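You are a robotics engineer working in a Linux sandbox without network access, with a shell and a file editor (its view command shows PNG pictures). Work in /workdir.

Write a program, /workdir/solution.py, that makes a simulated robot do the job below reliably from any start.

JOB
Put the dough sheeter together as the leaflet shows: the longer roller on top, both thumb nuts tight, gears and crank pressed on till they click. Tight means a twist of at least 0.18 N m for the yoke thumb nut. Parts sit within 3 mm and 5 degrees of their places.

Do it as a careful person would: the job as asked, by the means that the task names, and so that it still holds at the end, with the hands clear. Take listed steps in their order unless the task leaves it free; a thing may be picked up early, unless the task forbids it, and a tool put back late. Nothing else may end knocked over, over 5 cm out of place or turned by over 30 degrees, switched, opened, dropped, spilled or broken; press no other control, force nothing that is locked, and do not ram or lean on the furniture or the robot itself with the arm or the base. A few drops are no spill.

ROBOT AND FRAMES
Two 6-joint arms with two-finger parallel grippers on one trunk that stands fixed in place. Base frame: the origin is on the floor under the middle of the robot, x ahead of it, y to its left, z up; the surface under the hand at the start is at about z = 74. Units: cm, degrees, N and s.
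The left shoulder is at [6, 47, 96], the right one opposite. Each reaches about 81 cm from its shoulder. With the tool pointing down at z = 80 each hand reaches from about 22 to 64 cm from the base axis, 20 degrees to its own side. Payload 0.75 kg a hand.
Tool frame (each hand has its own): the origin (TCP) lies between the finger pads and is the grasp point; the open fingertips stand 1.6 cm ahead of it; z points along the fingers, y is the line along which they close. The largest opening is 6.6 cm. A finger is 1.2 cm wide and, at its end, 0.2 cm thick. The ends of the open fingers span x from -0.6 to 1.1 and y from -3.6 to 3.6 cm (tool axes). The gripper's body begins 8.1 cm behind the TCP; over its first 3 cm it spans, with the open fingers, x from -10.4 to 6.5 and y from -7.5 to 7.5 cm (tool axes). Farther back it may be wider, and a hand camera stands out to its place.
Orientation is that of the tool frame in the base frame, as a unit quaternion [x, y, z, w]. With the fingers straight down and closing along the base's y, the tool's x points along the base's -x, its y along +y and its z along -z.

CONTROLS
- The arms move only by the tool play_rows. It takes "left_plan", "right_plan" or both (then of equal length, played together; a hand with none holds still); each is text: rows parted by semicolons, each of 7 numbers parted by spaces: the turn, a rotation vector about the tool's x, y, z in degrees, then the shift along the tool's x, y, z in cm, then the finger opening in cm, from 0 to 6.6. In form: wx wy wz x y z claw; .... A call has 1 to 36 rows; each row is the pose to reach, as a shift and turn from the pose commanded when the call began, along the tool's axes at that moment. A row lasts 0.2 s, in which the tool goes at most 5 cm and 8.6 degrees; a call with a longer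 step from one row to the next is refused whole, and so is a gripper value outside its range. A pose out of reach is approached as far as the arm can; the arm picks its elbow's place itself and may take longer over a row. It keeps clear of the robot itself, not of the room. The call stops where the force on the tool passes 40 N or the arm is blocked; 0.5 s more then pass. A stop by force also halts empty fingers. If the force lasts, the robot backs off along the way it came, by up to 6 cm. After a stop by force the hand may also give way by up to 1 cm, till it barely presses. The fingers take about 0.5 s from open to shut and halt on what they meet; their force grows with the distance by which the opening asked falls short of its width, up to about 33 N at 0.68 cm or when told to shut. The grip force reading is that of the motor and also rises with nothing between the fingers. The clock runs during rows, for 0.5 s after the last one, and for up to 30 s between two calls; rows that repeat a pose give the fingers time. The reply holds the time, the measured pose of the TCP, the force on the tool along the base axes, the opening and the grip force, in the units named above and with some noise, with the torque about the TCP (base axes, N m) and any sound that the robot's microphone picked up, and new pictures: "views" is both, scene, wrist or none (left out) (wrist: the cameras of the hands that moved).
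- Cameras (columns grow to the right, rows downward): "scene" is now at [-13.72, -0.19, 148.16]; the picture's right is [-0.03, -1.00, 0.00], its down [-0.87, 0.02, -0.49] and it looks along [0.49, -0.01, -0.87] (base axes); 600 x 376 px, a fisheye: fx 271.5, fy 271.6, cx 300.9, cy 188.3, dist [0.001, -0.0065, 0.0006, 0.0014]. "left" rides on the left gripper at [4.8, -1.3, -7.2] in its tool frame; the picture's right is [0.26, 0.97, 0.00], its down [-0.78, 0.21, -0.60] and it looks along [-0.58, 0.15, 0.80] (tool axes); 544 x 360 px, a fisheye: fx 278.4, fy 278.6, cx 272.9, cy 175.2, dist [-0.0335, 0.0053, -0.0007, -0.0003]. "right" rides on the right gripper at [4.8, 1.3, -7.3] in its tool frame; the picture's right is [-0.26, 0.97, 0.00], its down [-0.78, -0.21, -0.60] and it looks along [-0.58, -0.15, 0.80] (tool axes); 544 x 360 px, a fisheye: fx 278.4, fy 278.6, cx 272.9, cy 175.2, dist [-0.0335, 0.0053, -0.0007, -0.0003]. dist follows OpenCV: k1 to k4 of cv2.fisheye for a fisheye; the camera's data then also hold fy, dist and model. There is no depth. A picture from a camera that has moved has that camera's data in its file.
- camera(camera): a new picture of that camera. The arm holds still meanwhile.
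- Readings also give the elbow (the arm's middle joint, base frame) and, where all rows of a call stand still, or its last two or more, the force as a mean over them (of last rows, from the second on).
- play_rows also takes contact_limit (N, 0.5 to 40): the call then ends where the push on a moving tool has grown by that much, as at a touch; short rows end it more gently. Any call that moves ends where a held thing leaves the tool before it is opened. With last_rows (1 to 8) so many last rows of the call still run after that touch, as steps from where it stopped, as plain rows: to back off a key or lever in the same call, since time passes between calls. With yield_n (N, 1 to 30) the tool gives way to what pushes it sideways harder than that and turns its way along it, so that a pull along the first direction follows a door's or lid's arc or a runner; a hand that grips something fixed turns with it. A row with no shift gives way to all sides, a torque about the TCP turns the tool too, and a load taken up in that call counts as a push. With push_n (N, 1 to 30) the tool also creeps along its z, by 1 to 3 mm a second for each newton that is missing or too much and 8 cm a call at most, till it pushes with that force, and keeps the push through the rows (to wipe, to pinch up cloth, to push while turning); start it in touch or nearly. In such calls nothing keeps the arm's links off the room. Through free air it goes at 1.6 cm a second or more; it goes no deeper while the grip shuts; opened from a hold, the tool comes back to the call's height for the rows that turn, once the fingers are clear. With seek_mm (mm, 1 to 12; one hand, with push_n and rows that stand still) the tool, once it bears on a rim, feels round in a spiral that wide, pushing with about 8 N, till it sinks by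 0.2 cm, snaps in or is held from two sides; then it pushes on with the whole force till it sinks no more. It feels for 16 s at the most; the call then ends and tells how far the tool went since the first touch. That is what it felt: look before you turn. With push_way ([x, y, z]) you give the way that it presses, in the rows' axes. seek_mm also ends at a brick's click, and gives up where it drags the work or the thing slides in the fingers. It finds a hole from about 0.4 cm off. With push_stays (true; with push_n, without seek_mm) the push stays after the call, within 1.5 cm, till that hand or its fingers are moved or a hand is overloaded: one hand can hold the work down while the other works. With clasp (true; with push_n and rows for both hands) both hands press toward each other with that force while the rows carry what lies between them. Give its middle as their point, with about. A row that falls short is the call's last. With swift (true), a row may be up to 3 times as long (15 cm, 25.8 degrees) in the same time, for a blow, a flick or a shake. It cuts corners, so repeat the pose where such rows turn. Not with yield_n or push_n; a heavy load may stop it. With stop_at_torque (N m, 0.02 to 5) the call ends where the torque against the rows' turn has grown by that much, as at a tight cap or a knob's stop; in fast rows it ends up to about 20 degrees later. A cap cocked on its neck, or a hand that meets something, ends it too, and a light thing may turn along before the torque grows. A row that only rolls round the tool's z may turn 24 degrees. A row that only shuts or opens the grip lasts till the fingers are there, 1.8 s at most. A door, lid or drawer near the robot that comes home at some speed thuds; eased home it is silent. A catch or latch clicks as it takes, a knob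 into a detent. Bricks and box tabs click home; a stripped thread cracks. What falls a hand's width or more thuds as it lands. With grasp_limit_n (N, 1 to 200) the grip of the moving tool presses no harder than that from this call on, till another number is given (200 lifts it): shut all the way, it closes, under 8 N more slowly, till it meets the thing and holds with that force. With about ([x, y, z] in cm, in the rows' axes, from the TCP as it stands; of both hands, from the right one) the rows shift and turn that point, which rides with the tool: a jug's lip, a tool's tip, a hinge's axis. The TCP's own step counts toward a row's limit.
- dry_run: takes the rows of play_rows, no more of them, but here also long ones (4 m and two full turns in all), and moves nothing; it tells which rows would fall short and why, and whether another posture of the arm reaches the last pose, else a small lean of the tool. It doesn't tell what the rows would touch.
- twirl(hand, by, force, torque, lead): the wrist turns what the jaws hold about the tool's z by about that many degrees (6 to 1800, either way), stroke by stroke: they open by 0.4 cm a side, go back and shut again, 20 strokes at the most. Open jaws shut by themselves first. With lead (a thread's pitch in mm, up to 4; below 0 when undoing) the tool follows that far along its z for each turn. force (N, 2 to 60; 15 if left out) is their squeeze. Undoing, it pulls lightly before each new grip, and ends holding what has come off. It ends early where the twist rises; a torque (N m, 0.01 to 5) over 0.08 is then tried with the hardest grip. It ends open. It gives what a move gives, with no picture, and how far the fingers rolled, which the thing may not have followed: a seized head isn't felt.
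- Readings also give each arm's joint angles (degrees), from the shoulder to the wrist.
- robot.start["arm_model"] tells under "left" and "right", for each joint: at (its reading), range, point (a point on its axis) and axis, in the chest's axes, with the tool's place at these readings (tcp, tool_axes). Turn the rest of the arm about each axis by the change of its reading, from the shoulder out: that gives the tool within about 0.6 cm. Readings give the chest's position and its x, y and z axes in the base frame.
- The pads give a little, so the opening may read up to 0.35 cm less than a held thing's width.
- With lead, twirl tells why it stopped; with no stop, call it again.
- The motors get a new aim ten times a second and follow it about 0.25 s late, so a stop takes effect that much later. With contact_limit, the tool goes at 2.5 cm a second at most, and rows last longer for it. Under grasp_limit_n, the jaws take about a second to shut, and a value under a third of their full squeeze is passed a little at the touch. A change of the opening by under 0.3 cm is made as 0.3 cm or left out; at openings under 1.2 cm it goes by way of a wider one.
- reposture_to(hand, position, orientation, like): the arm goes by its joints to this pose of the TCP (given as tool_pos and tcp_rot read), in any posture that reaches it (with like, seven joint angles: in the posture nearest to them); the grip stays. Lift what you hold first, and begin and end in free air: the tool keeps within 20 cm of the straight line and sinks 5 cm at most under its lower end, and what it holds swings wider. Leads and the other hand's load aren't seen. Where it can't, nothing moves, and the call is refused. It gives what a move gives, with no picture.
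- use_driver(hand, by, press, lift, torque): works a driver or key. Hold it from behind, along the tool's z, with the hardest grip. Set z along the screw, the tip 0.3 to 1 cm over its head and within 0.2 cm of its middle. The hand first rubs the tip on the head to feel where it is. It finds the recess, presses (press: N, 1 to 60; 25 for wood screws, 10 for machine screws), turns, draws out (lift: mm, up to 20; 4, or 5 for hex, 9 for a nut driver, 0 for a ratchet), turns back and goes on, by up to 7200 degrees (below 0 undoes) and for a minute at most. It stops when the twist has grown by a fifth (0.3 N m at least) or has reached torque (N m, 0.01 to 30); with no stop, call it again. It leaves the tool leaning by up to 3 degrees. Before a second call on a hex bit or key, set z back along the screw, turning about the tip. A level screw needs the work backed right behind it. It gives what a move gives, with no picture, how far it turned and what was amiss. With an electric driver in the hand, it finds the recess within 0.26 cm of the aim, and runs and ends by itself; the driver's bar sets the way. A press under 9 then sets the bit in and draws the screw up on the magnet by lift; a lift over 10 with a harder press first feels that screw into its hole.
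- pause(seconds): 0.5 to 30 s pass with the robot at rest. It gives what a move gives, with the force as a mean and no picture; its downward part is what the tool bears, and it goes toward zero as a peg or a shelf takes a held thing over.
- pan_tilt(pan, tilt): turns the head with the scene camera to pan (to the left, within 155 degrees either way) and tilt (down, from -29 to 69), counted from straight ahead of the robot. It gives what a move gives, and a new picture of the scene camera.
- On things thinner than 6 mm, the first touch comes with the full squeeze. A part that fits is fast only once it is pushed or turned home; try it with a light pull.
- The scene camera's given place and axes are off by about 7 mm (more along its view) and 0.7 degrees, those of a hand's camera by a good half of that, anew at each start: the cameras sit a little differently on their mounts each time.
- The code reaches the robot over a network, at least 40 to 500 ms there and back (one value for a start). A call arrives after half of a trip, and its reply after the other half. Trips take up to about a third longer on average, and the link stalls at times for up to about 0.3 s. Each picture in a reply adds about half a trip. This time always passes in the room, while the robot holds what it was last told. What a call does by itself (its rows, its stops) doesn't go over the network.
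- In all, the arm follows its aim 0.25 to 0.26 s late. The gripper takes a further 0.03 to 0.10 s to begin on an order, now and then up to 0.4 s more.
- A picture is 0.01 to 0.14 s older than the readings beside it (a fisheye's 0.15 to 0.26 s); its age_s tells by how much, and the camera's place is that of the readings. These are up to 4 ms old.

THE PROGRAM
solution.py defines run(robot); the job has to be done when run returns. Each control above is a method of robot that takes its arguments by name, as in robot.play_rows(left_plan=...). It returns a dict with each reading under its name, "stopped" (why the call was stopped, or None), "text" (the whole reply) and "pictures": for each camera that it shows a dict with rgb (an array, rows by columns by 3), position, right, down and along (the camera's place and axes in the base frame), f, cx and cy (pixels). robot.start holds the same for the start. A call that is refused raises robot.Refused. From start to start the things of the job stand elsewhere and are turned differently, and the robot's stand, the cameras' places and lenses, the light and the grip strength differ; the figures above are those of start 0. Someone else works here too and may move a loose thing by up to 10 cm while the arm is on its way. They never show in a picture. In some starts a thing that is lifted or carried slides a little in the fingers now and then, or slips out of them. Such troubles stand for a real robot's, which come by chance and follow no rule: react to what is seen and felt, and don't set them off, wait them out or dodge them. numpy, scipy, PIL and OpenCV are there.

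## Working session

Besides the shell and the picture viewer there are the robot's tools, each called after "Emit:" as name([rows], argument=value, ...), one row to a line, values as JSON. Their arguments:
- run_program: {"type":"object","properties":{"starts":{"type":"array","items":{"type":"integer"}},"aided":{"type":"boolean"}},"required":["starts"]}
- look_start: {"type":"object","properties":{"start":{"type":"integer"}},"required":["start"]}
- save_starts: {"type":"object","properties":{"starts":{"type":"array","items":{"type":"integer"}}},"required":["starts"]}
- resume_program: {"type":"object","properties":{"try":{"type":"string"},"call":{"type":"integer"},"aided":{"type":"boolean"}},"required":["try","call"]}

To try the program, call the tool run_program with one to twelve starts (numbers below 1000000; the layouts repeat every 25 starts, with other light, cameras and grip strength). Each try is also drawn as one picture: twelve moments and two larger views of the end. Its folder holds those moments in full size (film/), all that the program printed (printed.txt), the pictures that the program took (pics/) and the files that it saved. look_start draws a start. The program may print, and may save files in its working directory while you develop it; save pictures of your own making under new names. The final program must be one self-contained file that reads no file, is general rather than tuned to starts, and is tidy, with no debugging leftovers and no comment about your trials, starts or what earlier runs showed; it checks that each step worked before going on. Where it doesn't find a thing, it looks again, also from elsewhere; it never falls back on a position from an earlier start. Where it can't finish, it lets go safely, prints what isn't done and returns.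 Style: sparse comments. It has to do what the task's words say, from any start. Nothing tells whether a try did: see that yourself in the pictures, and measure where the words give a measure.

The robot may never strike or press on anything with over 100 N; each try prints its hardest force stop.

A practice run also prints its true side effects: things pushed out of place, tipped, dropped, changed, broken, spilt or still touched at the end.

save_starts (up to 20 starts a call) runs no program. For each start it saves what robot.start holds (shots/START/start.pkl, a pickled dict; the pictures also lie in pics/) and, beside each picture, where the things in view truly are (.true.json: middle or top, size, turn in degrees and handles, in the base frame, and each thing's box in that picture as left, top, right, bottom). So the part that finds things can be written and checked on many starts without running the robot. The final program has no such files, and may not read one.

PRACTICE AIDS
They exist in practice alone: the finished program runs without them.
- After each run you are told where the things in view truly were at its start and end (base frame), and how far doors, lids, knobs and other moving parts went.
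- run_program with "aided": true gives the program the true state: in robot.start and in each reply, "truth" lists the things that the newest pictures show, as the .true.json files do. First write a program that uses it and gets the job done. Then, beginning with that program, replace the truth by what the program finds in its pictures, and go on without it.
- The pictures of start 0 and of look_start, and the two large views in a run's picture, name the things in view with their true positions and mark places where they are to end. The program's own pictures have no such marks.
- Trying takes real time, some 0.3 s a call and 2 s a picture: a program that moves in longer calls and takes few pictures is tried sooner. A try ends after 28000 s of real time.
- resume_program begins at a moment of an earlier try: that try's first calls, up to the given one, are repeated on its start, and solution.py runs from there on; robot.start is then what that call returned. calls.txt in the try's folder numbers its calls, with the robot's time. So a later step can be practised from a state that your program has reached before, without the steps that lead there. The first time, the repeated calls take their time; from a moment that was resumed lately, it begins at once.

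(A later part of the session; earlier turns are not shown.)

Emit:
run_program(starts=[100,101,102,103,105,106,107,108,109,110,111,112])

```text
start 100: the program ran to its end; ended at 1670 s after 618 calls; force stops 0; side effects: none; picture: runs/047_start100/film.png
truly, at the start (base frame, cm): brass bottom bearing middle [28.8, 24.3, 74.7], turned 95.0 degrees; brass bottom bearing middle [27.6, 18.6, 74.7], turned 106.0 degrees; white middle bearing middle [52.1, 2.7, 75.9], turned 28.0 degrees; white middle bearing middle [23.3, -0.6, 75.9], turned 21.0 degrees; black top bearing middle [27.5, 10.7, 75.7], turned 163.0 degrees; black top bearing middle [61.3, 7.7, 75.7], turned -173.0 degrees; lower sheeter roller middle [42.9, 20.7, 76.6], turned 13.0 degrees; upper sheeter roller middle [50.5, 21.7, 76.6], turned -167.0 degrees; green sheeter yoke middle [50.6, -28.2, 74.5], turned -100.0 degrees; green sheeter yoke middle [37.8, -38.2, 74.5], turned -52.0 degrees; yoke thumb nut middle [66.1, -27.7, 74.6], turned -149.0 degrees; yoke thumb nut middle [43.8, -21.2, 74.6], turned 88.0 degrees; white sheeter gear middle [49.5, -54.8, 75.1], turned -161.0 degrees; red sheeter gear middle [32.7, -28.1, 75.1], turned 70.0 degrees; sheeter crank middle [57.7, -8.6, 75.0], turned 36.0 degrees; roller rest middle [46.4, 22.5, 74.7], turned -77.0 degrees
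truly, at the end (base frame, cm): black top bearing middle [40.0, 2.4, 87.0], turned -90.0 degrees; black top bearing middle [40.0, -12.4, 87.0], turned -90.0 degrees; lower sheeter roller middle [40.0, -5.9, 81.6], turned 0.0 degrees; upper sheeter roller middle [40.0, -6.7, 85.3], turned -180.0 degrees; green sheeter yoke middle [39.9, -12.4, 89.3], turned -89.0 degrees; green sheeter yoke middle [40.1, 2.4, 89.3], turned 90.0 degrees; yoke thumb nut middle [37.3, -12.4, 90.4], turned -70.0 degrees; yoke thumb nut middle [37.3, 2.4, 90.4], turned 16.0 degrees; red sheeter gear middle [40.0, -14.8, 85.3], turned -180.0 degrees; sheeter crank middle [40.2, -18.9, 82.3], turned 0.0 degrees
  push crank [57.43 -8.53 75.01] 9.66 True ('right', array([-6.46, -7.74]), array([ 53.8 , -15.74,  75.01])) call 282
  efforts 48.48 2.02
  push crank [57.43 -8.53 75.01] 10.1 False ('right', array([-9.51, -6.74]), array([ 51.09, -16.53,  75.01])) call 288
  efforts 44.87 1.46
DONE
t 1669.9 cpu 133 views 115 MB 216

start 101: the program ran to its end; ended at 1746 s after 808 calls; force stops 0; side effects: none; picture: runs/047_start101/film.png
truly, at the start (base frame, cm): brass bottom bearing middle [38.8, 27.5, 74.7], turned -12.0 degrees; brass bottom bearing middle [39.9, -17.5, 74.7], turned 58.0 degrees; white middle bearing middle [42.4, -3.2, 75.9], turned -179.0 degrees; white middle bearing middle [44.6, 24.3, 75.9], turned 133.0 degrees; black top bearing middle [46.6, 38.9, 75.7], turned 37.0 degrees; black top bearing middle [63.3, 12.4, 75.7], turned 149.0 degrees; lower sheeter roller middle [57.0, 30.8, 76.6], turned -28.0 degrees; upper sheeter roller middle [63.4, 26.5, 76.6], turned 152.0 degrees; green sheeter yoke middle [51.8, -20.4, 74.5],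 turned -156.0 degrees; yoke thumb nut middle [58.9, -36.9, 74.6], turned 127.0 degrees; yoke thumb nut middle [52.8, -32.1, 74.6], turned -1.0 degrees; white sheeter gear middle [40.8, -29.4, 75.1], turned -159.0 degrees; red sheeter gear middle [62.5, -50.2, 75.1], turned 66.0 degrees; sheeter crank middle [63.8, -25.6, 75.0], turned 41.0 degrees
truly, at the end (base frame, cm): brass bottom bearing middle [55.0, 2.4, 80.9], turned 90.0 degrees; brass bottom bearing middle [55.0, -12.4, 80.9], turned 90.0 degrees; white middle bearing middle [55.0, -12.5, 83.5], turned 90.0 degrees; white middle bearing middle [55.0, 2.4, 83.5], turned 90.0 degrees; black top bearing middle [55.0, 2.4, 87.0], turned 90.0 degrees; black top bearing middle [55.0, -12.5, 87.0], turned 90.0 degrees; lower sheeter roller middle [55.1, -5.9, 81.6], turned 180.0 degrees; upper sheeter roller middle [55.0, -6.7, 85.3], turned -180.0 degrees; green sheeter yoke middle [55.0, -12.3, 89.3], turned 90.0 degrees; green sheeter yoke middle [55.1, 2.5, 89.3], turned 90.0 degrees; yoke thumb nut middle [52.3, 2.4, 90.4], turned -152.0 degrees; yoke thumb nut middle [52.3, -12.4, 90.4], turned -146.0 degrees; red sheeter gear middle [55.0, -14.8, 85.3], turned -180.0 degrees; sheeter crank middle [54.8, -18.9, 82.3], turned 180.0 degrees
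SETBACK left yoke m stopped: stopped in row 6 (right hand): the held thing left the tool call 288
DONE
t 1745.5 cpu 105 views 106 MB 220

start 102: the program ran to its end; ended at 1457 s after 609 calls; force stops 0; side effects: none; picture: runs/047_start102/film.png
truly, at the start (base frame, cm): brass bottom bearing middle [46.8, 14.6, 74.7], turned -78.0 degrees; brass bottom bearing middle [31.0, -5.7, 74.7], turned -73.0 degrees; white middle bearing middle [29.3, 11.7, 75.9], turned -89.0 degrees; white middle bearing middle [31.6, 38.5, 75.9], turned 113.0 degrees; black top bearing middle [24.7, 6.4, 75.7], turned 153.0 degrees; black top bearing middle [36.7, 17.9, 75.7], turned -102.0 degrees; lower sheeter roller middle [42.3, 31.1, 76.6], turned -16.0 degrees; upper sheeter roller middle [49.5, 28.3, 76.6], turned 164.0 degrees; green sheeter yoke middle [25.5, -5.3, 74.5], turned 5.0 degrees; green sheeter yoke middle [63.7, -29.9, 74.5], turned -17.0 degrees; yoke thumb nut middle [51.5, -35.3, 74.6], turned -130.0 degrees; yoke thumb nut middle [28.8, -40.3, 74.6], turned 61.0 degrees; white sheeter gear middle [44.3, -34.3, 75.1], turned 4.0 degrees; red sheeter gear middle [32.5, -27.9, 75.1], turned -46.0 degrees; sheeter crank middle [44.0, -21.3, 75.0], turned 130.0 degrees; roller rest middle [46.3, 31.0, 74.7], turned -106.0 degrees
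truly, at the end (base frame, cm): black top bearing middle [40.0, -7.4, 87.0], turned 90.0 degrees; black top bearing middle [40.0, 7.5, 87.0], turned 90.0 degrees; lower sheeter roller middle [40.0, -0.9, 81.6], turned 0.0 degrees; upper sheeter roller middle [40.0, -1.7, 85.3], turned -180.0 degrees; green sheeter yoke middle [40.0, 7.4, 89.3], turned -90.0 degrees; green sheeter yoke middle [40.1, -7.4, 89.3], turned -90.0 degrees; yoke thumb nut middle [37.3, 7.4, 90.4], turned -158.0 degrees; yoke thumb nut middle [37.3, -7.4, 90.4], turned 170.0 degrees; red sheeter gear middle [40.0, -9.8, 85.3], turned 0.0 degrees; sheeter crank middle [40.0, -13.9, 82.3], turned 8.0 degrees; roller rest middle [46.3, 31.0, 74.7], turned -106.0 degrees
DONE
t 1456.9 cpu 80 views 105 MB 220

start 103: the program ran to its end; ended at 1809 s after 772 calls; force stops 0; side effects: none; picture: runs/047_start103/film.png
truly, at the start (base frame, cm): brass bottom bearing middle [33.6, 6.5, 74.7], turned -162.0 degrees; brass bottom bearing middle [60.2, 8.6, 74.7], turned 63.0 degrees; white middle bearing middle [32.8, -1.3, 75.9], turned -161.0 degrees; white middle bearing middle [35.1, 14.6, 75.9], turned -11.0 degrees; black top bearing middle [44.6, 37.1, 75.7], turned 152.0 degrees; black top bearing middle [34.1, 34.5, 75.7], turned -118.0 degrees; lower sheeter roller middle [51.8, 33.9, 76.6], turned -10.0 degrees; upper sheeter roller middle [59.3, 31.8, 76.6], turned 170.0 degrees; green sheeter yoke middle [54.2, -31.6, 74.5], turned -61.0 degrees; green sheeter yoke middle [34.7, -13.2, 74.5], turned 32.0 degrees; yoke thumb nut middle [43.0, -32.4, 74.6], turned -82.0 degrees; yoke thumb nut middle [60.6, -37.6, 74.6], turned -69.0 degrees; white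 sheeter gear middle [53.3, -17.2, 75.1], turned 6.0 degrees; red sheeter gear middle [34.8, -30.6, 75.1], turned -85.0 degrees; sheeter crank middle [46.9, -45.2, 75.0], turned 175.0 degrees; roller rest middle [55.8, 34.1, 74.7], turned -100.0 degrees
truly, at the end (base frame, cm): brass bottom bearing middle [50.0, -7.4, 80.9], turned -90.0 degrees; white middle bearing middle [50.0, -7.4, 83.5], turned 90.0 degrees; white middle bearing middle [50.0, 7.5, 83.5], turned 90.0 degrees; black top bearing middle [50.0, -7.4, 87.0], turned -90.0 degrees; black top bearing middle [50.0, 7.5, 87.0], turned 90.0 degrees; lower sheeter roller middle [50.0, -0.9, 81.6], turned 0.0 degrees; upper sheeter roller middle [50.0, -1.7, 85.3], turned -180.0 degrees; green sheeter yoke middle [50.0, -7.4, 89.3], turned -90.0 degrees; green sheeter yoke middle [50.1, 7.3, 89.3], turned 90.0 degrees; yoke thumb nut middle [47.3, 7.4, 90.4], turned 43.0 degrees; yoke thumb nut middle [47.3, -7.4, 90.4], turned -115.0 degrees; red sheeter gear middle [50.0, -9.7, 85.3], turned -180.0 degrees; sheeter crank middle [50.0, -13.9, 82.3], turned 178.0 degrees; roller rest middle [55.7, 34.1, 74.7], turned -100.0 degrees
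  push bottom bearing [60.47  8.67 74.7 ] 9.41 True ('left', array([2.86, 5.76]), array([60.69, 13.75, 74.7 ])) call 83
  efforts 41.31 33.18
  push bottom bearing [60.47  8.67 74.7 ] 7.87 False ('left', array([-5.95, 10.  ]), array([61.22, 12.55, 74.7 ])) call 107
  efforts 60.72 19.01
SETBACK white gear  stopped: stopped in row 10 (right hand): the held thing left the tool call 695
SETBACK crank m stopped: stopped in row 6 (right hand): the held thing left the tool call 745
DONE
t 1808.7 cpu 123 views 109 MB 216

start 105: the program ran to its end; ended at 2270 s after 899 calls; force stops 0; side effects: none; picture: runs/047_start105/film.png
truly, at the start (base frame, cm): brass bottom bearing middle [46.7, 4.2, 74.7], turned -158.0 degrees; brass bottom bearing middle [33.1, -7.4, 74.7], turned -116.0 degrees; white middle bearing middle [38.9, 29.2, 75.9], turned 0.0 degrees; white middle bearing middle [35.8, 4.5, 75.9], turned -167.0 degrees; black top bearing middle [36.5, 21.8, 75.7], turned 156.0 degrees; black top bearing middle [33.0, -1.9, 75.7], turned 6.0 degrees; lower sheeter roller middle [52.9, 19.5, 76.6], turned 12.0 degrees; upper sheeter roller middle [60.6, 20.4, 76.6], turned -168.0 degrees; green sheeter yoke middle [47.8, -45.2, 74.5], turned 170.0 degrees; green sheeter yoke middle [61.2, -32.8, 74.5], turned -165.0 degrees; yoke thumb nut middle [41.6, -41.5, 74.6], turned -99.0 degrees; yoke thumb nut middle [50.8, -27.0, 74.6], turned 174.0 degrees; white sheeter gear middle [29.3, -28.2, 75.1], turned 159.0 degrees; red sheeter gear middle [31.5, -18.7, 75.1], turned -174.0 degrees; sheeter crank middle [60.7, -17.8, 75.0], turned -121.0 degrees; roller rest middle [56.5, 21.2, 74.7], turned -78.0 degrees
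truly, at the end (base frame, cm): brass bottom bearing middle [45.0, -2.5, 80.9], turned -90.0 degrees; white middle bearing middle [45.0, -2.5, 83.5], turned 90.0 degrees; black top bearing middle [45.0, -17.4, 87.0], turned 90.0 degrees; lower sheeter roller middle [45.0, -10.9, 81.6], turned 0.0 degrees; upper sheeter roller middle [45.0, -11.7, 85.3], turned 180.0 degrees; green sheeter yoke middle [45.0, -2.6, 89.3], turned -89.0 degrees; green sheeter yoke middle [45.0, -17.3, 89.3], turned -90.0 degrees; yoke thumb nut middle [42.3, -17.4, 90.4], turned -30.0 degrees; yoke thumb nut middle [42.3, -2.6, 90.4], turned -21.0 degrees; sheeter crank middle [44.9, -23.9, 82.3], turned 179.0 degrees
SETBACK upper roller no upper roller was found call 303
DONE
t 2269.4 cpu 247 views 163 MB 215

start 106: the program ran to its end; ended at 1410 s after 583 calls; force stops 0; side effects: none; picture: runs/047_start106/film.png
truly, at the start (base frame, cm): brass bottom bearing middle [29.4, 39.0, 74.7], turned -30.0 degrees; brass bottom bearing middle [30.0, 46.4, 74.7], turned -77.0 degrees; white middle bearing middle [30.5, -5.6, 75.9], turned -84.0 degrees; white middle bearing middle [51.1, 19.7, 75.9], turned 86.0 degrees; black top bearing middle [37.2, 25.5, 75.7], turned -46.0 degrees; black top bearing middle [47.1, 25.0, 75.7], turned -148.0 degrees; lower sheeter roller middle [44.9, 41.9, 76.6], turned 8.0 degrees; upper sheeter roller middle [52.6, 42.3, 76.6], turned -172.0 degrees; green sheeter yoke middle [54.4, -38.8, 74.5], turned -11.0 degrees; green sheeter yoke middle [54.8, -13.5, 74.5], turned 156.0 degrees; yoke thumb nut middle [31.4, -15.5, 74.6], turned -33.0 degrees; yoke thumb nut middle [50.8, -31.5, 74.6], turned 89.0 degrees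; white sheeter gear middle [51.0, -21.6, 75.1], turned -177.0 degrees; red sheeter gear middle [37.1, -28.5, 75.1], turned 76.0 degrees; sheeter crank middle [41.0, -8.4, 75.0], turned 49.0 degrees
truly, at the end (base frame, cm): brass bottom bearing middle [40.0, 2.6, 80.9], turned 90.0 degrees; white middle bearing middle [40.0, 2.6, 83.5], turned 90.0 degrees; black top bearing middle [40.0, 2.6, 87.0], turned 90.0 degrees; black top bearing middle [40.0, 17.5, 87.0], turned -90.0 degrees; lower sheeter roller middle [40.0, 9.1, 81.6], turned 0.0 degrees; upper sheeter roller middle [40.0, 8.3, 85.3], turned -180.0 degrees; green sheeter yoke middle [40.0, 17.3, 89.3], turned 90.0 degrees; green sheeter yoke middle [40.0, 2.7, 89.3], turned 90.0 degrees; yoke thumb nut middle [37.3, 17.4, 90.4], turned 58.0 degrees; yoke thumb nut middle [37.3, 2.6, 90.4], turned 16.0 degrees; white sheeter gear middle [40.0, 0.2, 81.6], turned -180.0 degrees; red sheeter gear middle [40.0, 0.3, 85.3], turned -180.0 degrees; sheeter crank middle [39.9, -3.9, 82.3], turned 179.0 degrees; roller rest middle [48.6, 43.4, 74.7], turned -82.0 degrees
DONE
t 1409.9 cpu 89 views 101 MB 210

start 107: the program ran to its end; ended at 1309 s after 524 calls; force stops 0; side effects: none; picture: runs/047_start107/film.png
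truly, at the start (base frame, cm): brass bottom bearing middle [54.8, 19.4, 74.7], turned -94.0 degrees; brass bottom bearing middle [23.0, 42.3, 74.7], turned -58.0 degrees; white middle bearing middle [27.3, 60.0, 75.9], turned -63.0 degrees; white middle bearing middle [24.8, 34.5, 75.9], turned -93.0 degrees; black top bearing middle [29.9, 22.8, 75.7], turned -62.0 degrees; black top bearing middle [54.0, 30.2, 75.7], turned -87.0 degrees; lower sheeter roller middle [37.2, 46.8, 76.6], turned 11.0 degrees; upper sheeter roller middle [44.9, 47.5, 76.6], turned -169.0 degrees; green sheeter yoke middle [28.6, -11.0, 74.5], turned 146.0 degrees; green sheeter yoke middle [45.3, 0.3, 74.5], turned 159.0 degrees; yoke thumb nut middle [37.1, 0.3, 74.6], turned -6.0 degrees; yoke thumb nut middle [26.1, -1.5, 74.6], turned 48.0 degrees; white sheeter gear middle [42.0, -22.0, 75.1], turned 3.0 degrees; red sheeter gear middle [28.4, 8.2, 75.1], turned 33.0 degrees; sheeter crank middle [50.3, -13.0, 75.0], turned 115.0 degrees; roller rest middle [40.8, 48.4, 74.7], turned -79.0 degrees
truly, at the end (base frame, cm): brass bottom bearing middle [40.0, 12.6, 80.9], turned -90.0 degrees; white middle bearing middle [40.0, 12.5, 83.5], turned -90.0 degrees; black top bearing middle [40.0, 12.6, 87.0], turned -90.0 degrees; black top bearing middle [40.0, 27.5, 87.0], turned -90.0 degrees; lower sheeter roller middle [40.0, 19.1, 81.6], turned 0.0 degrees; upper sheeter roller middle [40.0, 18.3, 85.3], turned 0.0 degrees; green sheeter yoke middle [40.0, 27.3, 89.3], turned 90.0 degrees; green sheeter yoke middle [40.1, 12.5, 89.3], turned 90.0 degrees; yoke thumb nut middle [37.3, 12.6, 90.4], turned 78.0 degrees; yoke thumb nut middle [37.3, 27.4, 90.4], turned 130.0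 degrees; white sheeter gear middle [40.0, 10.2, 81.6], turned -180.0 degrees; red sheeter gear middle [40.0, 10.2, 85.3], turned 0.0 degrees; sheeter crank middle [41.1, 6.1, 88.0], turned 0.0 degrees; roller rest middle [40.7, 48.4, 74.7], turned -79.0 degrees
SETBACK right top bearing the top bearing is not gripped as meant call 209
DONE
t 1308.9 cpu 83 views 96 MB 221

start 108: the program ran to its end; ended at 1933 s after 691 calls; force stops 0; side effects: none; picture: runs/047_start108/film.png
truly, at the start (base frame, cm): brass bottom bearing middle [38.3, 14.5, 74.7], turned 152.0 degrees; brass bottom bearing middle [28.4, -6.4, 74.7], turned 124.0 degrees; white middle bearing middle [27.7, 39.1, 75.9], turned 57.0 degrees; white middle bearing middle [40.1, 36.2, 75.9], turned -74.0 degrees; black top bearing middle [27.2, 25.2, 75.7], turned -137.0 degrees; black top bearing middle [46.6, 12.7, 75.7], turned 51.0 degrees; lower sheeter roller middle [54.9, 21.8, 76.6], turned 2.0 degrees; upper sheeter roller middle [62.6, 21.3, 76.6], turned -178.0 degrees; green sheeter yoke middle [39.3, -31.2, 74.5], turned 126.0 degrees; yoke thumb nut middle [61.3, -41.2, 74.6], turned -73.0 degrees; yoke thumb nut middle [66.8, -9.9, 74.6], turned -160.0 degrees; white sheeter gear middle [42.0, -21.1, 75.1], turned -75.0 degrees; red sheeter gear middle [31.1, -29.2, 75.1], turned -72.0 degrees; sheeter crank middle [35.9, -44.1, 75.0], turned -135.0 degrees; roller rest middle [58.7, 22.9, 74.7], turned -88.0 degrees
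truly, at the end (base frame, cm): lower sheeter roller middle [45.0, -0.9, 81.6], turned 0.0 degrees; upper sheeter roller middle [45.0, -1.7, 85.3], turned 180.0 degrees; green sheeter yoke middle [45.0, -7.4, 89.3], turned 90.0 degrees; green sheeter yoke middle [45.1, 7.4, 89.3], turned -90.0 degrees; yoke thumb nut middle [42.3, 7.4, 90.4], turned 44.0 degrees; yoke thumb nut middle [42.3, -7.4, 90.4], turned 120.0 degrees; white sheeter gear middle [45.0, -9.8, 81.6], turned 180.0 degrees; red sheeter gear middle [45.0, -9.7, 85.3], turned 180.0 degrees; sheeter crank middle [44.9, -13.9, 82.3], turned 179.0 degrees
  push yoke [60.96 -1.96 74.5 ] 6.8 True ('right', array([-0.87,  8.62]), array([60.43,  6.14, 74.5 ])) call 294
  efforts 43.59 35.27
  push yoke [60.96 -1.96 74.5 ] 3.85 False ('right', array([0.89, 7.23]), array([59.5 ,  4.03, 74.5 ])) call 314
  efforts 46.02 36.34
  push yoke [60.96 -1.96 74.5 ] 2.89 False ('right', array([0.31, 6.04]), array([59.94,  3.34, 74.5 ])) call 317
  efforts 45.24 4.7
  push yoke [60.51  2.09 74.5 ] 3.04 False ('right', array([-1.74,  2.87]), array([60.28,  4.15, 74.5 ])) call 323
  efforts 34.17 36.75
SETBACK white gear  stopped: stopped in row 23 (right hand): the held thing left the tool call 590
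DONE
t 1933.2 cpu 167 views 140 MB 220

start 109: the program ran to its end; ended at 1415 s after 575 calls; force stops 0; side effects: none; picture: runs/047_start109/film.png
truly, at the start (base frame, cm): brass bottom bearing middle [32.2, 26.6, 74.7], turned 85.0 degrees; brass bottom bearing middle [25.8, 4.9, 74.7], turned 105.0 degrees; white middle bearing middle [26.7, 41.5, 75.9], turned -173.0 degrees; white middle bearing middle [56.3, 22.1, 75.9], turned -46.0 degrees; black top bearing middle [24.1, 17.1, 75.7], turned -137.0 degrees; black top bearing middle [32.5, 15.0, 75.7], turned 85.0 degrees; lower sheeter roller middle [41.6, 23.4, 76.6], turned 0.0 degrees; upper sheeter roller middle [49.3, 22.6, 76.6], turned 180.0 degrees; green sheeter yoke middle [42.3, -25.1, 74.5], turned 58.0 degrees; green sheeter yoke middle [49.8, -14.4, 74.5], turned -165.0 degrees; yoke thumb nut middle [49.8, -39.7, 74.6], turned 46.0 degrees; yoke thumb nut middle [29.4, -34.9, 74.6], turned 137.0 degrees; white sheeter gear middle [28.7, -14.7, 75.1], turned 143.0 degrees; red sheeter gear middle [54.8, -22.9, 75.1], turned 16.0 degrees; sheeter crank middle [33.5, -25.1, 75.0], turned -95.0 degrees; roller rest middle [45.4, 24.3, 74.7], turned -90.0 degrees
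truly, at the end (base frame, cm): black top bearing middle [40.0, 7.4, 87.0], turned 90.0 degrees; black top bearing middle [40.0, -7.4, 87.0], turned 90.0 degrees; lower sheeter roller middle [40.0, -0.9, 81.6], turned 0.0 degrees; upper sheeter roller middle [40.0, -1.7, 85.3], turned -180.0 degrees; green sheeter yoke middle [40.0, 7.4, 89.3], turned -90.0 degrees; green sheeter yoke middle [39.9, -7.4, 89.3], turned 90.0 degrees; yoke thumb nut middle [37.3, 7.4, 90.4], turned 29.0 degrees; yoke thumb nut middle [37.3, -7.4, 90.4], turned -140.0 degrees; white sheeter gear middle [40.0, -9.8, 81.6], turned -180.0 degrees; red sheeter gear middle [40.0, -9.8, 85.3], turned -180.0 degrees; sheeter crank middle [40.0, -13.9, 82.3], turned 179.0 degrees; roller rest middle [45.4, 24.3, 74.7], turned -90.0 degrees
DONE
t 1415.0 cpu 108 views 107 MB 220

start 110: the program ran to its end; ended at 1631 s after 667 calls; force stops 0; side effects: none; picture: runs/047_start110/film.png
truly, at the start (base frame, cm): brass bottom bearing middle [29.5, 24.8, 74.7], turned 178.0 degrees; brass bottom bearing middle [32.9, 15.5, 74.7], turned -16.0 degrees; white middle bearing middle [40.5, 26.7, 75.9], turned 54.0 degrees; white middle bearing middle [34.2, 20.8, 75.9], turned -91.0 degrees; black top bearing middle [30.3, 48.7, 75.7], turned -140.0 degrees; black top bearing middle [66.7, 25.5, 75.7], turned -170.0 degrees; lower sheeter roller middle [49.2, 36.3, 76.6], turned -9.0 degrees; upper sheeter roller middle [56.7, 34.5, 76.6], turned 171.0 degrees; green sheeter yoke middle [32.5, -12.3, 74.5], turned 118.0 degrees; green sheeter yoke middle [59.6, -14.1, 74.5], turned 79.0 degrees; yoke thumb nut middle [28.4, -20.0, 74.6], turned 28.0 degrees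; yoke thumb nut middle [66.4, -26.6, 74.6], turned 0.0 degrees; white sheeter gear middle [32.1, 3.0, 75.1], turned -77.0 degrees; red sheeter gear middle [48.4, -27.5, 75.1], turned -153.0 degrees; sheeter crank middle [46.5, -13.6, 75.0], turned -9.0 degrees; roller rest middle [53.2, 36.7, 74.7], turned -99.0 degrees
truly, at the end (base frame, cm): black top bearing middle [45.0, 12.5, 87.0], turned 90.0 degrees; black top bearing middle [45.0, -2.4, 87.0], turned -90.0 degrees; lower sheeter roller middle [45.0, 4.1, 81.6], turned 0.0 degrees; upper sheeter roller middle [45.0, 3.3, 85.3], turned 180.0 degrees; green sheeter yoke middle [45.1, 12.4, 89.3], turned -90.0 degrees; green sheeter yoke middle [45.0, -2.3, 89.3], turned 90.0 degrees; yoke thumb nut middle [42.3, 12.4, 90.4], turned 111.0 degrees; yoke thumb nut middle [42.3, -2.4, 90.4], turned 92.0 degrees; white sheeter gear middle [44.9, -4.8, 81.6], turned 180.0 degrees; red sheeter gear middle [44.9, -4.7, 85.3], turned 180.0 degrees; sheeter crank middle [44.9, -8.9, 82.3], turned 179.0 degrees; roller rest middle [53.0, 36.7, 74.7], turned -99.0 degrees
DONE
t 1631.1 cpu 88 views 105 MB 237

start 111: the program ran to its end; ended at 1799 s after 694 calls; force stops 0; side effects: none; picture: runs/047_start111/film.png
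truly, at the start (base frame, cm): brass bottom bearing middle [23.9, 18.5, 74.7], turned 42.0 degrees; white middle bearing middle [25.2, -4.6, 75.9], turned 27.0 degrees; white middle bearing middle [28.3, 49.9, 75.9], turned 99.0 degrees; black top bearing middle [24.2, 31.5, 75.7], turned -140.0 degrees; black top bearing middle [22.3, 49.2, 75.7], turned -20.0 degrees; lower sheeter roller middle [34.2, 32.5, 76.6], turned 7.0 degrees; upper sheeter roller middle [41.9, 32.7, 76.6], turned -173.0 degrees; green sheeter yoke middle [23.7, 3.8, 74.5], turned 168.0 degrees; green sheeter yoke middle [51.4, -39.6, 74.5], turned -21.0 degrees; yoke thumb nut middle [47.4, -15.9, 74.6], turned -91.0 degrees; yoke thumb nut middle [55.5, -18.7, 74.6], turned -79.0 degrees; white sheeter gear middle [41.6, -26.1, 75.1], turned -81.0 degrees; red sheeter gear middle [38.9, -40.3, 75.1], turned 145.0 degrees; sheeter crank middle [34.3, -15.5, 75.0], turned 53.0 degrees; roller rest middle [37.9, 33.9, 74.7], turned -83.0 degrees
truly, at the end (base frame, cm): black top bearing middle [35.0, 12.5, 87.0], turned -90.0 degrees; black top bearing middle [35.0, -2.4, 87.0], turned 90.0 degrees; lower sheeter roller middle [35.0, 4.1, 81.6], turned 0.0 degrees; upper sheeter roller middle [34.9, 3.3, 85.3], turned 180.0 degrees; green sheeter yoke middle [35.0, 12.4, 89.3], turned 91.0 degrees; green sheeter yoke middle [35.0, -2.4, 89.3], turned 90.0 degrees; yoke thumb nut middle [32.3, 12.4, 90.4], turned 7.0 degrees; yoke thumb nut middle [32.3, -2.4, 90.4], turned -8.0 degrees; white sheeter gear middle [34.9, -4.8, 81.6], turned 180.0 degrees; red sheeter gear middle [34.9, -4.8, 85.3], turned 0.0 degrees; sheeter crank middle [34.9, -8.9, 82.3], turned 179.0 degrees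; roller rest middle [37.9, 33.9, 74.7], turned -83.0 degrees
SETBACK left bottom bearing rm stopped: stopped in row 8 (left hand): the held thing left the tool call 134
  push yoke [24.04  3.53 74.5 ] 2.41 True ('right', array([ 4.97, -1.82]), array([27.15,  3.65, 74.5 ])) call 366
  efforts 34.77 46.1
DONE
t 1798.5 cpu 158 views 133 MB 216

start 112: the program ran to its end; ended at 1372 s after 587 calls; force stops 0; side effects: none; picture: runs/047_start112/film.png
truly, at the start (base frame, cm): brass bottom bearing middle [30.8, 32.1, 74.7], turned -144.0 degrees; brass bottom bearing middle [28.7, -17.1, 74.7], turned 92.0 degrees; white middle bearing middle [23.9, 18.4, 75.9], turned 89.0 degrees; white middle bearing middle [40.6, 40.9, 75.9], turned 124.0 degrees; black top bearing middle [24.1, 39.0, 75.7], turned 105.0 degrees; black top bearing middle [28.0, 11.9, 75.7], turned 9.0 degrees; lower sheeter roller middle [44.4, 22.4, 76.6], turned -13.0 degrees; upper sheeter roller middle [51.7, 20.0, 76.6], turned 167.0 degrees; green sheeter yoke middle [46.2, -33.5, 74.5], turned -148.0 degrees; green sheeter yoke middle [57.3, -44.3, 74.5], turned 129.0 degrees; yoke thumb nut middle [68.5, -38.8, 74.6], turned 19.0 degrees; white sheeter gear middle [22.3, -3.2, 75.1], turned 7.0 degrees; red sheeter gear middle [56.3, -27.9, 75.1], turned 74.0 degrees; sheeter crank middle [44.8, -23.7, 75.0], turned -179.0 degrees; roller rest middle [48.4, 22.5, 74.7], turned -103.0 degrees
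truly, at the end (base frame, cm): black top bearing middle [40.0, -12.4, 87.0], turned 90.0 degrees; black top bearing middle [40.0, 2.5, 87.0], turned -90.0 degrees; lower sheeter roller middle [40.0, -5.9, 81.6], turned 0.0 degrees; upper sheeter roller middle [40.0, -6.7, 85.3], turned 180.0 degrees; green sheeter yoke middle [40.0, 2.4, 89.3], turned 91.0 degrees; green sheeter yoke middle [40.0, -12.4, 89.3], turned 90.0 degrees; yoke thumb nut middle [37.3, -12.4, 90.4], turned 92.0 degrees; yoke thumb nut middle [37.3, 2.4, 90.4], turned -15.0 degrees; white sheeter gear middle [40.0, -14.8, 81.6], turned 0.0 degrees; red sheeter gear middle [40.0, -14.8, 85.3], turned 180.0 degrees; sheeter crank middle [40.0, -18.9, 82.3], turned 1.0 degrees
DONE
t 1372.2 cpu 72 views 93 MB 216
```

```bash
cd /workdir; awk '/checkpoint s5/,/checkpoint s6/' runs/047_start105/log.txt | cut -c1-200 | head -120
```

```text
== checkpoint s5 after call 238
upper roller cost 22.29 left relay [61.75 19.69 76.58] t 684.2 call 248
  [view 72 table]
  hover [-0.26  0.04  0.    0.08  0.01  0.27] 7.71 16
  at part [0.06 0.08 0.03 0.24 0.15 0.11] open 6.0
  width 3.53 of 3.6 z [ 0.11 -0.59 -0.8 ] [2.  0.5 3.5]
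  heave [13.41 55.39 63.92 43.86 52.58 88.99] [13.41 55.39 52.92 39.06 60.84 97.69] [ 13.41  55.39  66.83  52.95  86.96 112.66] [11.09 10.22]
  [view 73 hold]
  hold  [ 0.01  0.01 -0.05 -0.11 -0.16  0.24] q 0.71 | loose [ 0.05 -0.   -0.09 -0.17  0.02  0.15] 0.72
  laid [26.74 -1.03 75.81] [ 0.02  0.05 -0.08 -0.13 -0.37 -0.1 ] [-2.2  3.5  2.3]
  [view 74 table]
SETBACK upper roller no upper roller was found call 303
upper roller cost 0.0 right direct [26.99 -2.76 75.8 ] t 945.3 call 322
  [view 96 table]
  hover [-0.01 -0.06 -0.   -0.07 -0.02  0.24] 5.33 16
  at part [ 0.05  0.11  0.1   0.34 -0.04 -0.09] open 6.0
  width 3.53 of 3.6 z [ 0.  0. -1.] [1.3 1.2 4. ]
  [view 97 hold]
  hold  [-0.03  0.   -0.01  0.01 -0.33  0.42] q 0.67 | loose [ 0.01 -0.    0.    0.14 -0.79  0.4 ] 0.67
  [view 98 hold]
  hold  [ 0.    0.01 -0.01  0.02 -0.09 -0.1 ] q 0.68 | loose [ 0.05  0.02 -0.02  0.12 -0.28 -0.15] 0.69
  frame [-0.02  0.01  0.03  0.01  0.22  0.09] q 0.69 177.51
  short -0.0 z [ 0.5  -0.01 -0.87] right
  lined up [-0.04  0.35  2.14  2.95  0.09  0.21]
  feel 2.05 left 1.41 [ 0.11  0.33  1.41  2.94 -0.   -0.16] [-2.9 -3.3  1.2]
  feel 2.05 left 1.41 [ 0.11  0.33  1.41  2.94 -0.   -0.16] [-2.9 -3.3  1.2]
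  feel 2.05 left 1.41 [ 0.11  0.33  1.41  2.94 -0.   -0.16] [-2.9 -3.3  1.2]
  feel 2.05 left 1.41 [ 0.11  0.33  1.41  2.94 -0.   -0.16] [-2.9 -3.3  1.2]
  feel 1.4 left 1.16 [ 0.05  0.01  1.16  3.86 -0.49 -0.37] [ 3.8  5.9 -1. ]
  feel 1.4 left 0.78 [-0.31 -0.15  0.78  3.36 -0.06  0.65] [-1.5  0.4 -3.2]
  feel 1.4 left 0.78 [-0.31 -0.15  0.78  3.36 -0.06  0.65] [-1.5  0.4 -3.2]
  feel 1.4 left 0.78 [-0.31 -0.15  0.78  3.36 -0.06  0.65] [-1.5  0.4 -3.2]
  down 0.01 [ 0.06  0.02  0.01  0.08  0.17 -0.08] [-5.8 -5.4  1.5]
  [view 99 seated]
  frame [-0.07 -0.02  0.03  0.03  0.14  0.03] q 0.71 238.19
  seated 0.71 61.02 0.91 short 0.1
== checkpoint s6 after call 343
```

```bash
cd /workdir; cat src/71_survey.py
```

```text
# ---------------------------------------------------------------- looking over the table

CELL = 1.5
CELLS = lattice(np.arange(19.5, 105, CELL), np.arange(-90, 90.1, CELL), [TABLE]).reshape(-1, 121, 3)


def best_place(view, image, places, on, off):
    """The one of many poses whose points on lie on high values of the image and whose points off on low ones."""
    scores = np.concatenate([view.lookup(image, view.pixels(carry(T, on))).mean(1)
                             - view.lookup(image, view.pixels(carry(T, off))).mean(1)
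                             for T in np.array_split(places, len(places) // 2000 + 1)])
    return places[scores.argmax()] if scores.max() > 0.3 else None


def table_places(xs, ys):
    return products(shift(lattice(xs, ys, [TABLE])), spin(Z, np.arange(-30, 31, 4)))


def find_frame(view, shares, shape):
    on = np.vstack([lattice([-5.5, -4.7], np.linspace(-8, 8, 7), [1.2]), lattice([-5, -2, 1], [-9.3, 9.3], [1.2]),
                    lattice([-STUD, STUD], [-CHEEK, CHEEK], [3, 6, 9, 12, 14])])
    off = np.vstack([lattice([-7.5], np.linspace(-9, 9, 7), [0]), lattice([-5, -2, 1], [-11.5, 11.5], [0]),
                     lattice([5, 8], [-4, 0, 4], [9.7])])
    T = best_place(view, shares['green'], table_places(np.arange(26, 70), np.arange(-30, 31)), on, off)
    return None if T is None else fit_edges([view], shape, T, [1, 1, 0, 0, 0, 5], reaches=(3, 2)).pose


def find_leaflet(view, shares):
    def border(grow):
        ys, zs = np.linspace(-21 - grow, 21 + grow, 12), np.linspace(-grow, 29.7 + grow, 9)
        return carry(BOARD, np.vstack([lattice([0], ys, zs[[0, -1]]), lattice([0], ys[[0, -1]], zs)]))

    T = best_place(view, cv2.GaussianBlur(shares['white'], (0, 0), 1.2), table_places(np.arange(45, 105), np.arange(-45, 46)),
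                   np.vstack([border(-0.9), border(-3)]), border(1.8))
    return None if T is None else fit_edges([view], leaflet_shape(), T, [1, 1, 0, 0, 0, 5], T, reaches=(3, 2)).pose


class Survey(Workplace):
    """Keeps the list of parts true. For each cell of the table, doubt tells how much a look at it is worth."""

    def __init__(self, robot):
        super().__init__(robot)
        self.top = self.doubt = None
        self.patience, self.done, self.raked = 6, [], []

    def head_view(self, pan=0, tilt=50):
        return View(self.robot.pan_tilt(pan=pan, tilt=tilt)['pictures']['scene'])

    def get_bearings(self, view):
        """Finds frame, leaflet and table top with the head's camera. Tells whether it has."""
        middle = (CELLS[..., 0] > 26) & (CELLS[..., 0] < 62) & (np.abs(CELLS[..., 1]) < 45)
        shares = colour_shares(view.rgb, paint(view.size, [view.pixels(CELLS[middle])]) > 0)
        frame, self.leaflet = find_frame(view, shares, self.frame_shape), find_leaflet(view, shares)
        if frame is None or self.leaflet is None:
            return False
        self.calibration = Calibration(self.arms, frame)
        plain = cv2.erode((view.lookup(shares['table'], view.pixels(CELLS)) > 0.5).astype(np.uint8), np.ones((3, 3)))
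        labels = cv2.connectedComponents(plain)[1]
        cells = np.argwhere((np.bincount(labels[middle], minlength=labels.max() + 1) > 25)[labels] & (labels > 0))[:, ::-1]
        under_plate = cells[cells[:, 1] < 5] * [1, 0]
        self.top = fatten(paint(plain.shape[::-1], [np.vstack([cells, under_plate])]), 1)
        self.doubt = self.top.astype(float)
        ys = CELLS[0, self.top.sum(0) > 20, 1]
        self.flanks = np.array([ys.min(initial=-58) - 3, ys.max(initial=58) + 3])
        return True

    def set_up(self):
        """Finds the frame, calibrates both arms on it, and finds the parts."""
        for arm in self.arms:
            self.park(arm)
        if not any(self.get_bearings(self.head_view(*way)) for way in ((0, 50), (20, 45), (-20, 45), (0, 60))):
            raise Setback('the frame and the leaflet were not found')
        taken = []
        for arm in self.arms:
            taken += [(arm, *shot) for shot in self.calibrate(arm)]
            self.park(arm)
        views = [arm.reposed(read, view) for arm, read, view in taken]
        self.leaflet = fit_edges(views, leaflet_shape(), self.leaflet, [1.5, 1.5, 0, 0, 0, 3], self.leaflet,
                                 self.scenery(), (12, 8, 5, 3)).pose
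        keep(self, 'cal')  # dbg
        for (arm, *_), view in zip(taken, views):
            self.observe(view, arm)
        self.look_for(self.kinds.values(), 20)

    def cell_values(self, grid, points):
        i = np.round((points[:, :2] - CELLS[0, 0, :2]) / CELL).astype(int)
        within = np.clip(i, 0, np.array(grid.shape) - 1)
        return grid[tuple(within.T)] * (i == within).all(1)

    def loose(self, kind=None):
        return [part for part in self.standing() if not part.seat and kind in (None, part.kind)]

    def missing(self, kind):
        return max(1, sum(seat.kind is kind for seat in self.seats)) - sum(part.kind is kind and part.certain for part in self.parts)

    def complete(self):
        return not any(self.missing(kind) > 0 for kind in self.kinds.values())

    def suspicion(self):
        """The doubt, but for the cells that known things stand on."""
        return self.doubt * (self.obstacles(table=False).nearest(CELLS + 0.3 * Z) > 0.6)

    def blinds(self, arm):
        """What hides the table from an arm's camera, or from the head's."""
        fixed = [b.at(part.pose) for part in self.parts if part.seat for b in part.kind.bulk]
        return Obstacles(self.furniture()[1:] + fixed + [b for other in self.arms if other is not arm for b in arm_bulk(other)])

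    def glance(self, view, arm=None):
        """Reads a picture of the table, and clears the cells that it shows bare."""
        pixels = lattice(np.arange(1.5, view.size[0], 4), np.arange(1.5, view.size[1], 4))
        points = view.on_level(pixels, TABLE)
        free = view.inside(pixels) & self.cell_values(self.top, points)
        view.screens += [(part.kind.shape, holder.tool @ part.grasp) for holder, part in self.held.items()]
        free[free] = ~self.blinds(arm).hides(view.eye, points[free], 0.2 if arm else 1.2) & ~view.hidden(points[free], grow=0.1)
        if free.sum() < 100:
            return None
        free = np.kron(free.reshape(-1, view.size[1] // 4).T, np.ones((4, 4), bool))
        glance = Glance(view, ~fatten(~free, 1), self.scenery(self.loose()))
        plain = cv2.blur(glance.shares['table'], (3, 3)) > 0.6
        shown = glance.shown(CELLS) & (norm(CELLS - view.eye, axis=2) < (60 if arm else 200))
        odd = shown & view.lookup(fatten(~plain & glance.top, 3), view.pixels(CELLS))
        self.doubt[shown & ~odd] = 0
        self.doubt[odd & (norm(CELLS - view.eye, axis=2) < 35)] *= 0.5
        return glance

    def forget(self, part):
        """Strikes a part that is not where it was, and casts doubt on the table round there."""
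        self.parts.remove(part)
        self.doubt = np.maximum(self.doubt, self.top * (0.15 + np.exp(-norm((CELLS - part.centre)[..., :2], axis=2) ** 2 / 250)))

    def enter(self, found):
        """Adds a part, in the place of a less clearly seen one that was taken for it or is one too many."""
        rivals = [part for part in self.loose() if part.kind.colour == found.kind.colour and norm(part.centre - found.centre) < 2.5]
        if not rivals and self.missing(found.kind) < 1:
            rivals = sorted(self.loose(found.kind), key=lambda part: part.clarity)[:1]
            if not rivals:
                return
        if all(rival.clarity < found.clarity for rival in rivals):
            self.parts = [part for part in self.parts if part not in rivals] + [found]

    def lookalikes(self, kind):
        return [other for other in self.kinds.values() if other is kind or other.colour == kind.colour != 'wood']

    def review(self, glance, part, decisive):
        """Finds a known part anew. A decisive picture overrules what was known. Returns the part as now known."""
        found = glance.find(glance.view.pixels(carry(part.pose, np.vstack(part.kind.painted).mean(0))), self.lookalikes(part.kind), part)
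        spy(glance, part.kind.colour, glance.view.pixels(part.centre), found)  # dbg
        if found and (decisive or found.clarity > part.clarity or not part.certain):
            self.parts.remove(part)
            self.enter(found)
            return found
        if decisive:
            return self.forget(part)
        return part

    def observe(self, view, arm, target=None):
        """Checks the loose parts against a hand's picture, and looks for parts in what they leave unexplained.

        Returns the target as the picture has it, if it is there.
        """
        log_view(self, view, arm, target, 'table')  # dbg
        glance = self.glance(view, arm)
        if glance is None:
            return None
        sure = []
        for part in sorted(self.loose(), key=lambda part: norm(part.centre - view.eye) + 9 * (part.kind.name == 'roller rest')):
            clarity, agreement = glance.clarity(part), glance.agreement(part)[0]
            decisive = part is target or (clarity > 9 and agreement < 0.1)
            if part not in self.parts:
                continue
            if clarity > 4 and agreement < -0.15:
                part = self.forget(part)
            elif decisive or 0.5 * clarity > part.clarity or (clarity > 4 and not part.certain):
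                part = self.review(glance, part, decisive)
            if part:
                glance.account_for(part)
                sure += [part] * bool(clarity > 2)
        for name in ('lower roller', 'roller rest', 'crank', 'bottom bearing', 'middle bearing', 'top bearing', 'yoke', 'red gear'):
            kinds = self.lookalikes(self.kinds[name])
            for pixel in itertools.islice(glance.blobs(kinds[0].colour), 5):
                if any(self.missing(kind) > 0 or set(self.loose(kind)) - set(sure) for kind in kinds):
                    found = glance.find(pixel, kinds)
                    spy(glance, kinds[0].colour, pixel, found)  # dbg
                    if found:
                        self.enter(found)
                        glance.account_for(found)
                        sure.append(found)
        for roller in glance.undecided + [part for part in self.loose() if part.kind.colour == 'steel']:
            line = Obstacles([rod(CELL, -13 * Z, 13 * Z).at(roller.pose)])
            self.doubt[line.nearest(CELLS + 2.5 * Z) < 0] = 0 if roller.certain and roller in self.parts else 3
        view.cache.clear()
        return next((part for part in sure if target and part in self.parts and target.matches(part)), None)

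    def best_viewpoint(self):
        """The arm and posture whose camera would see most of the doubtful cells."""
        weights = self.suspicion().ravel() + 1e-4 * self.top.ravel()
        cells = CELLS.reshape(-1, 3)[self.rng.choice(len(weights), 3000, p=weights / weights.sum())] + Z
        targets = cells + self.rng.normal(0, 1, (3000, 3)) * np.linspace(0, 15, 3000)[:, None] * (X + Y)
        blinds, fingers, choices = Obstacles(self.bulk(table=False)), fingers_shape(OPEN), []
        for arm in [arm for arm in self.arms if arm not in self.held]:
            for q in self.viewpoints(arm, targets, (17, 32), lowest=42)[:120]:
                tool = arm.chain.tool(q)
                view = arm.lens.copy(tool @ arm.mount, None)
                view.screens = [(fingers, tool)]
                away = norm(cells[:200] - view.eye, axis=1)
                near = view.inside(view.pixels(cells[:200]), 25) & (away < 42)
                seen = ~(blinds.hides(view.eye, cells[:200][near], 0.5) | view.hidden(cells[:200][near], grow=0.3))
                steep = (view.eye[2] - TABLE) / away[near]
                choices.append(((seen * steep * np.minimum(1, 26 / away[near])).sum() / (12 + travel(arm.q, q)), arm, q))
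        return max(choices, key=lambda choice: choice[0], default=(0, None, None))[1:]

    def look_for(self, kinds, looks):
        """Looks round until all parts of these kinds are found. Tells whether they are."""
        for k in range(looks):
            if not any(self.missing(kind) > 0 for kind in kinds):
                return True
            if k % 5 == 0:
                self.glance(self.head_view())
            arm, q = self.best_viewpoint()
            if arm:
                self.go(arm, q, OPEN, margin=2.5)
                self.observe(arm.look(), arm)
            self.doubt *= np.where(self.doubt > 0.5, 0.85 if arm else 0.1, 1)
        return not any(self.missing(kind) > 0 for kind in kinds)
```

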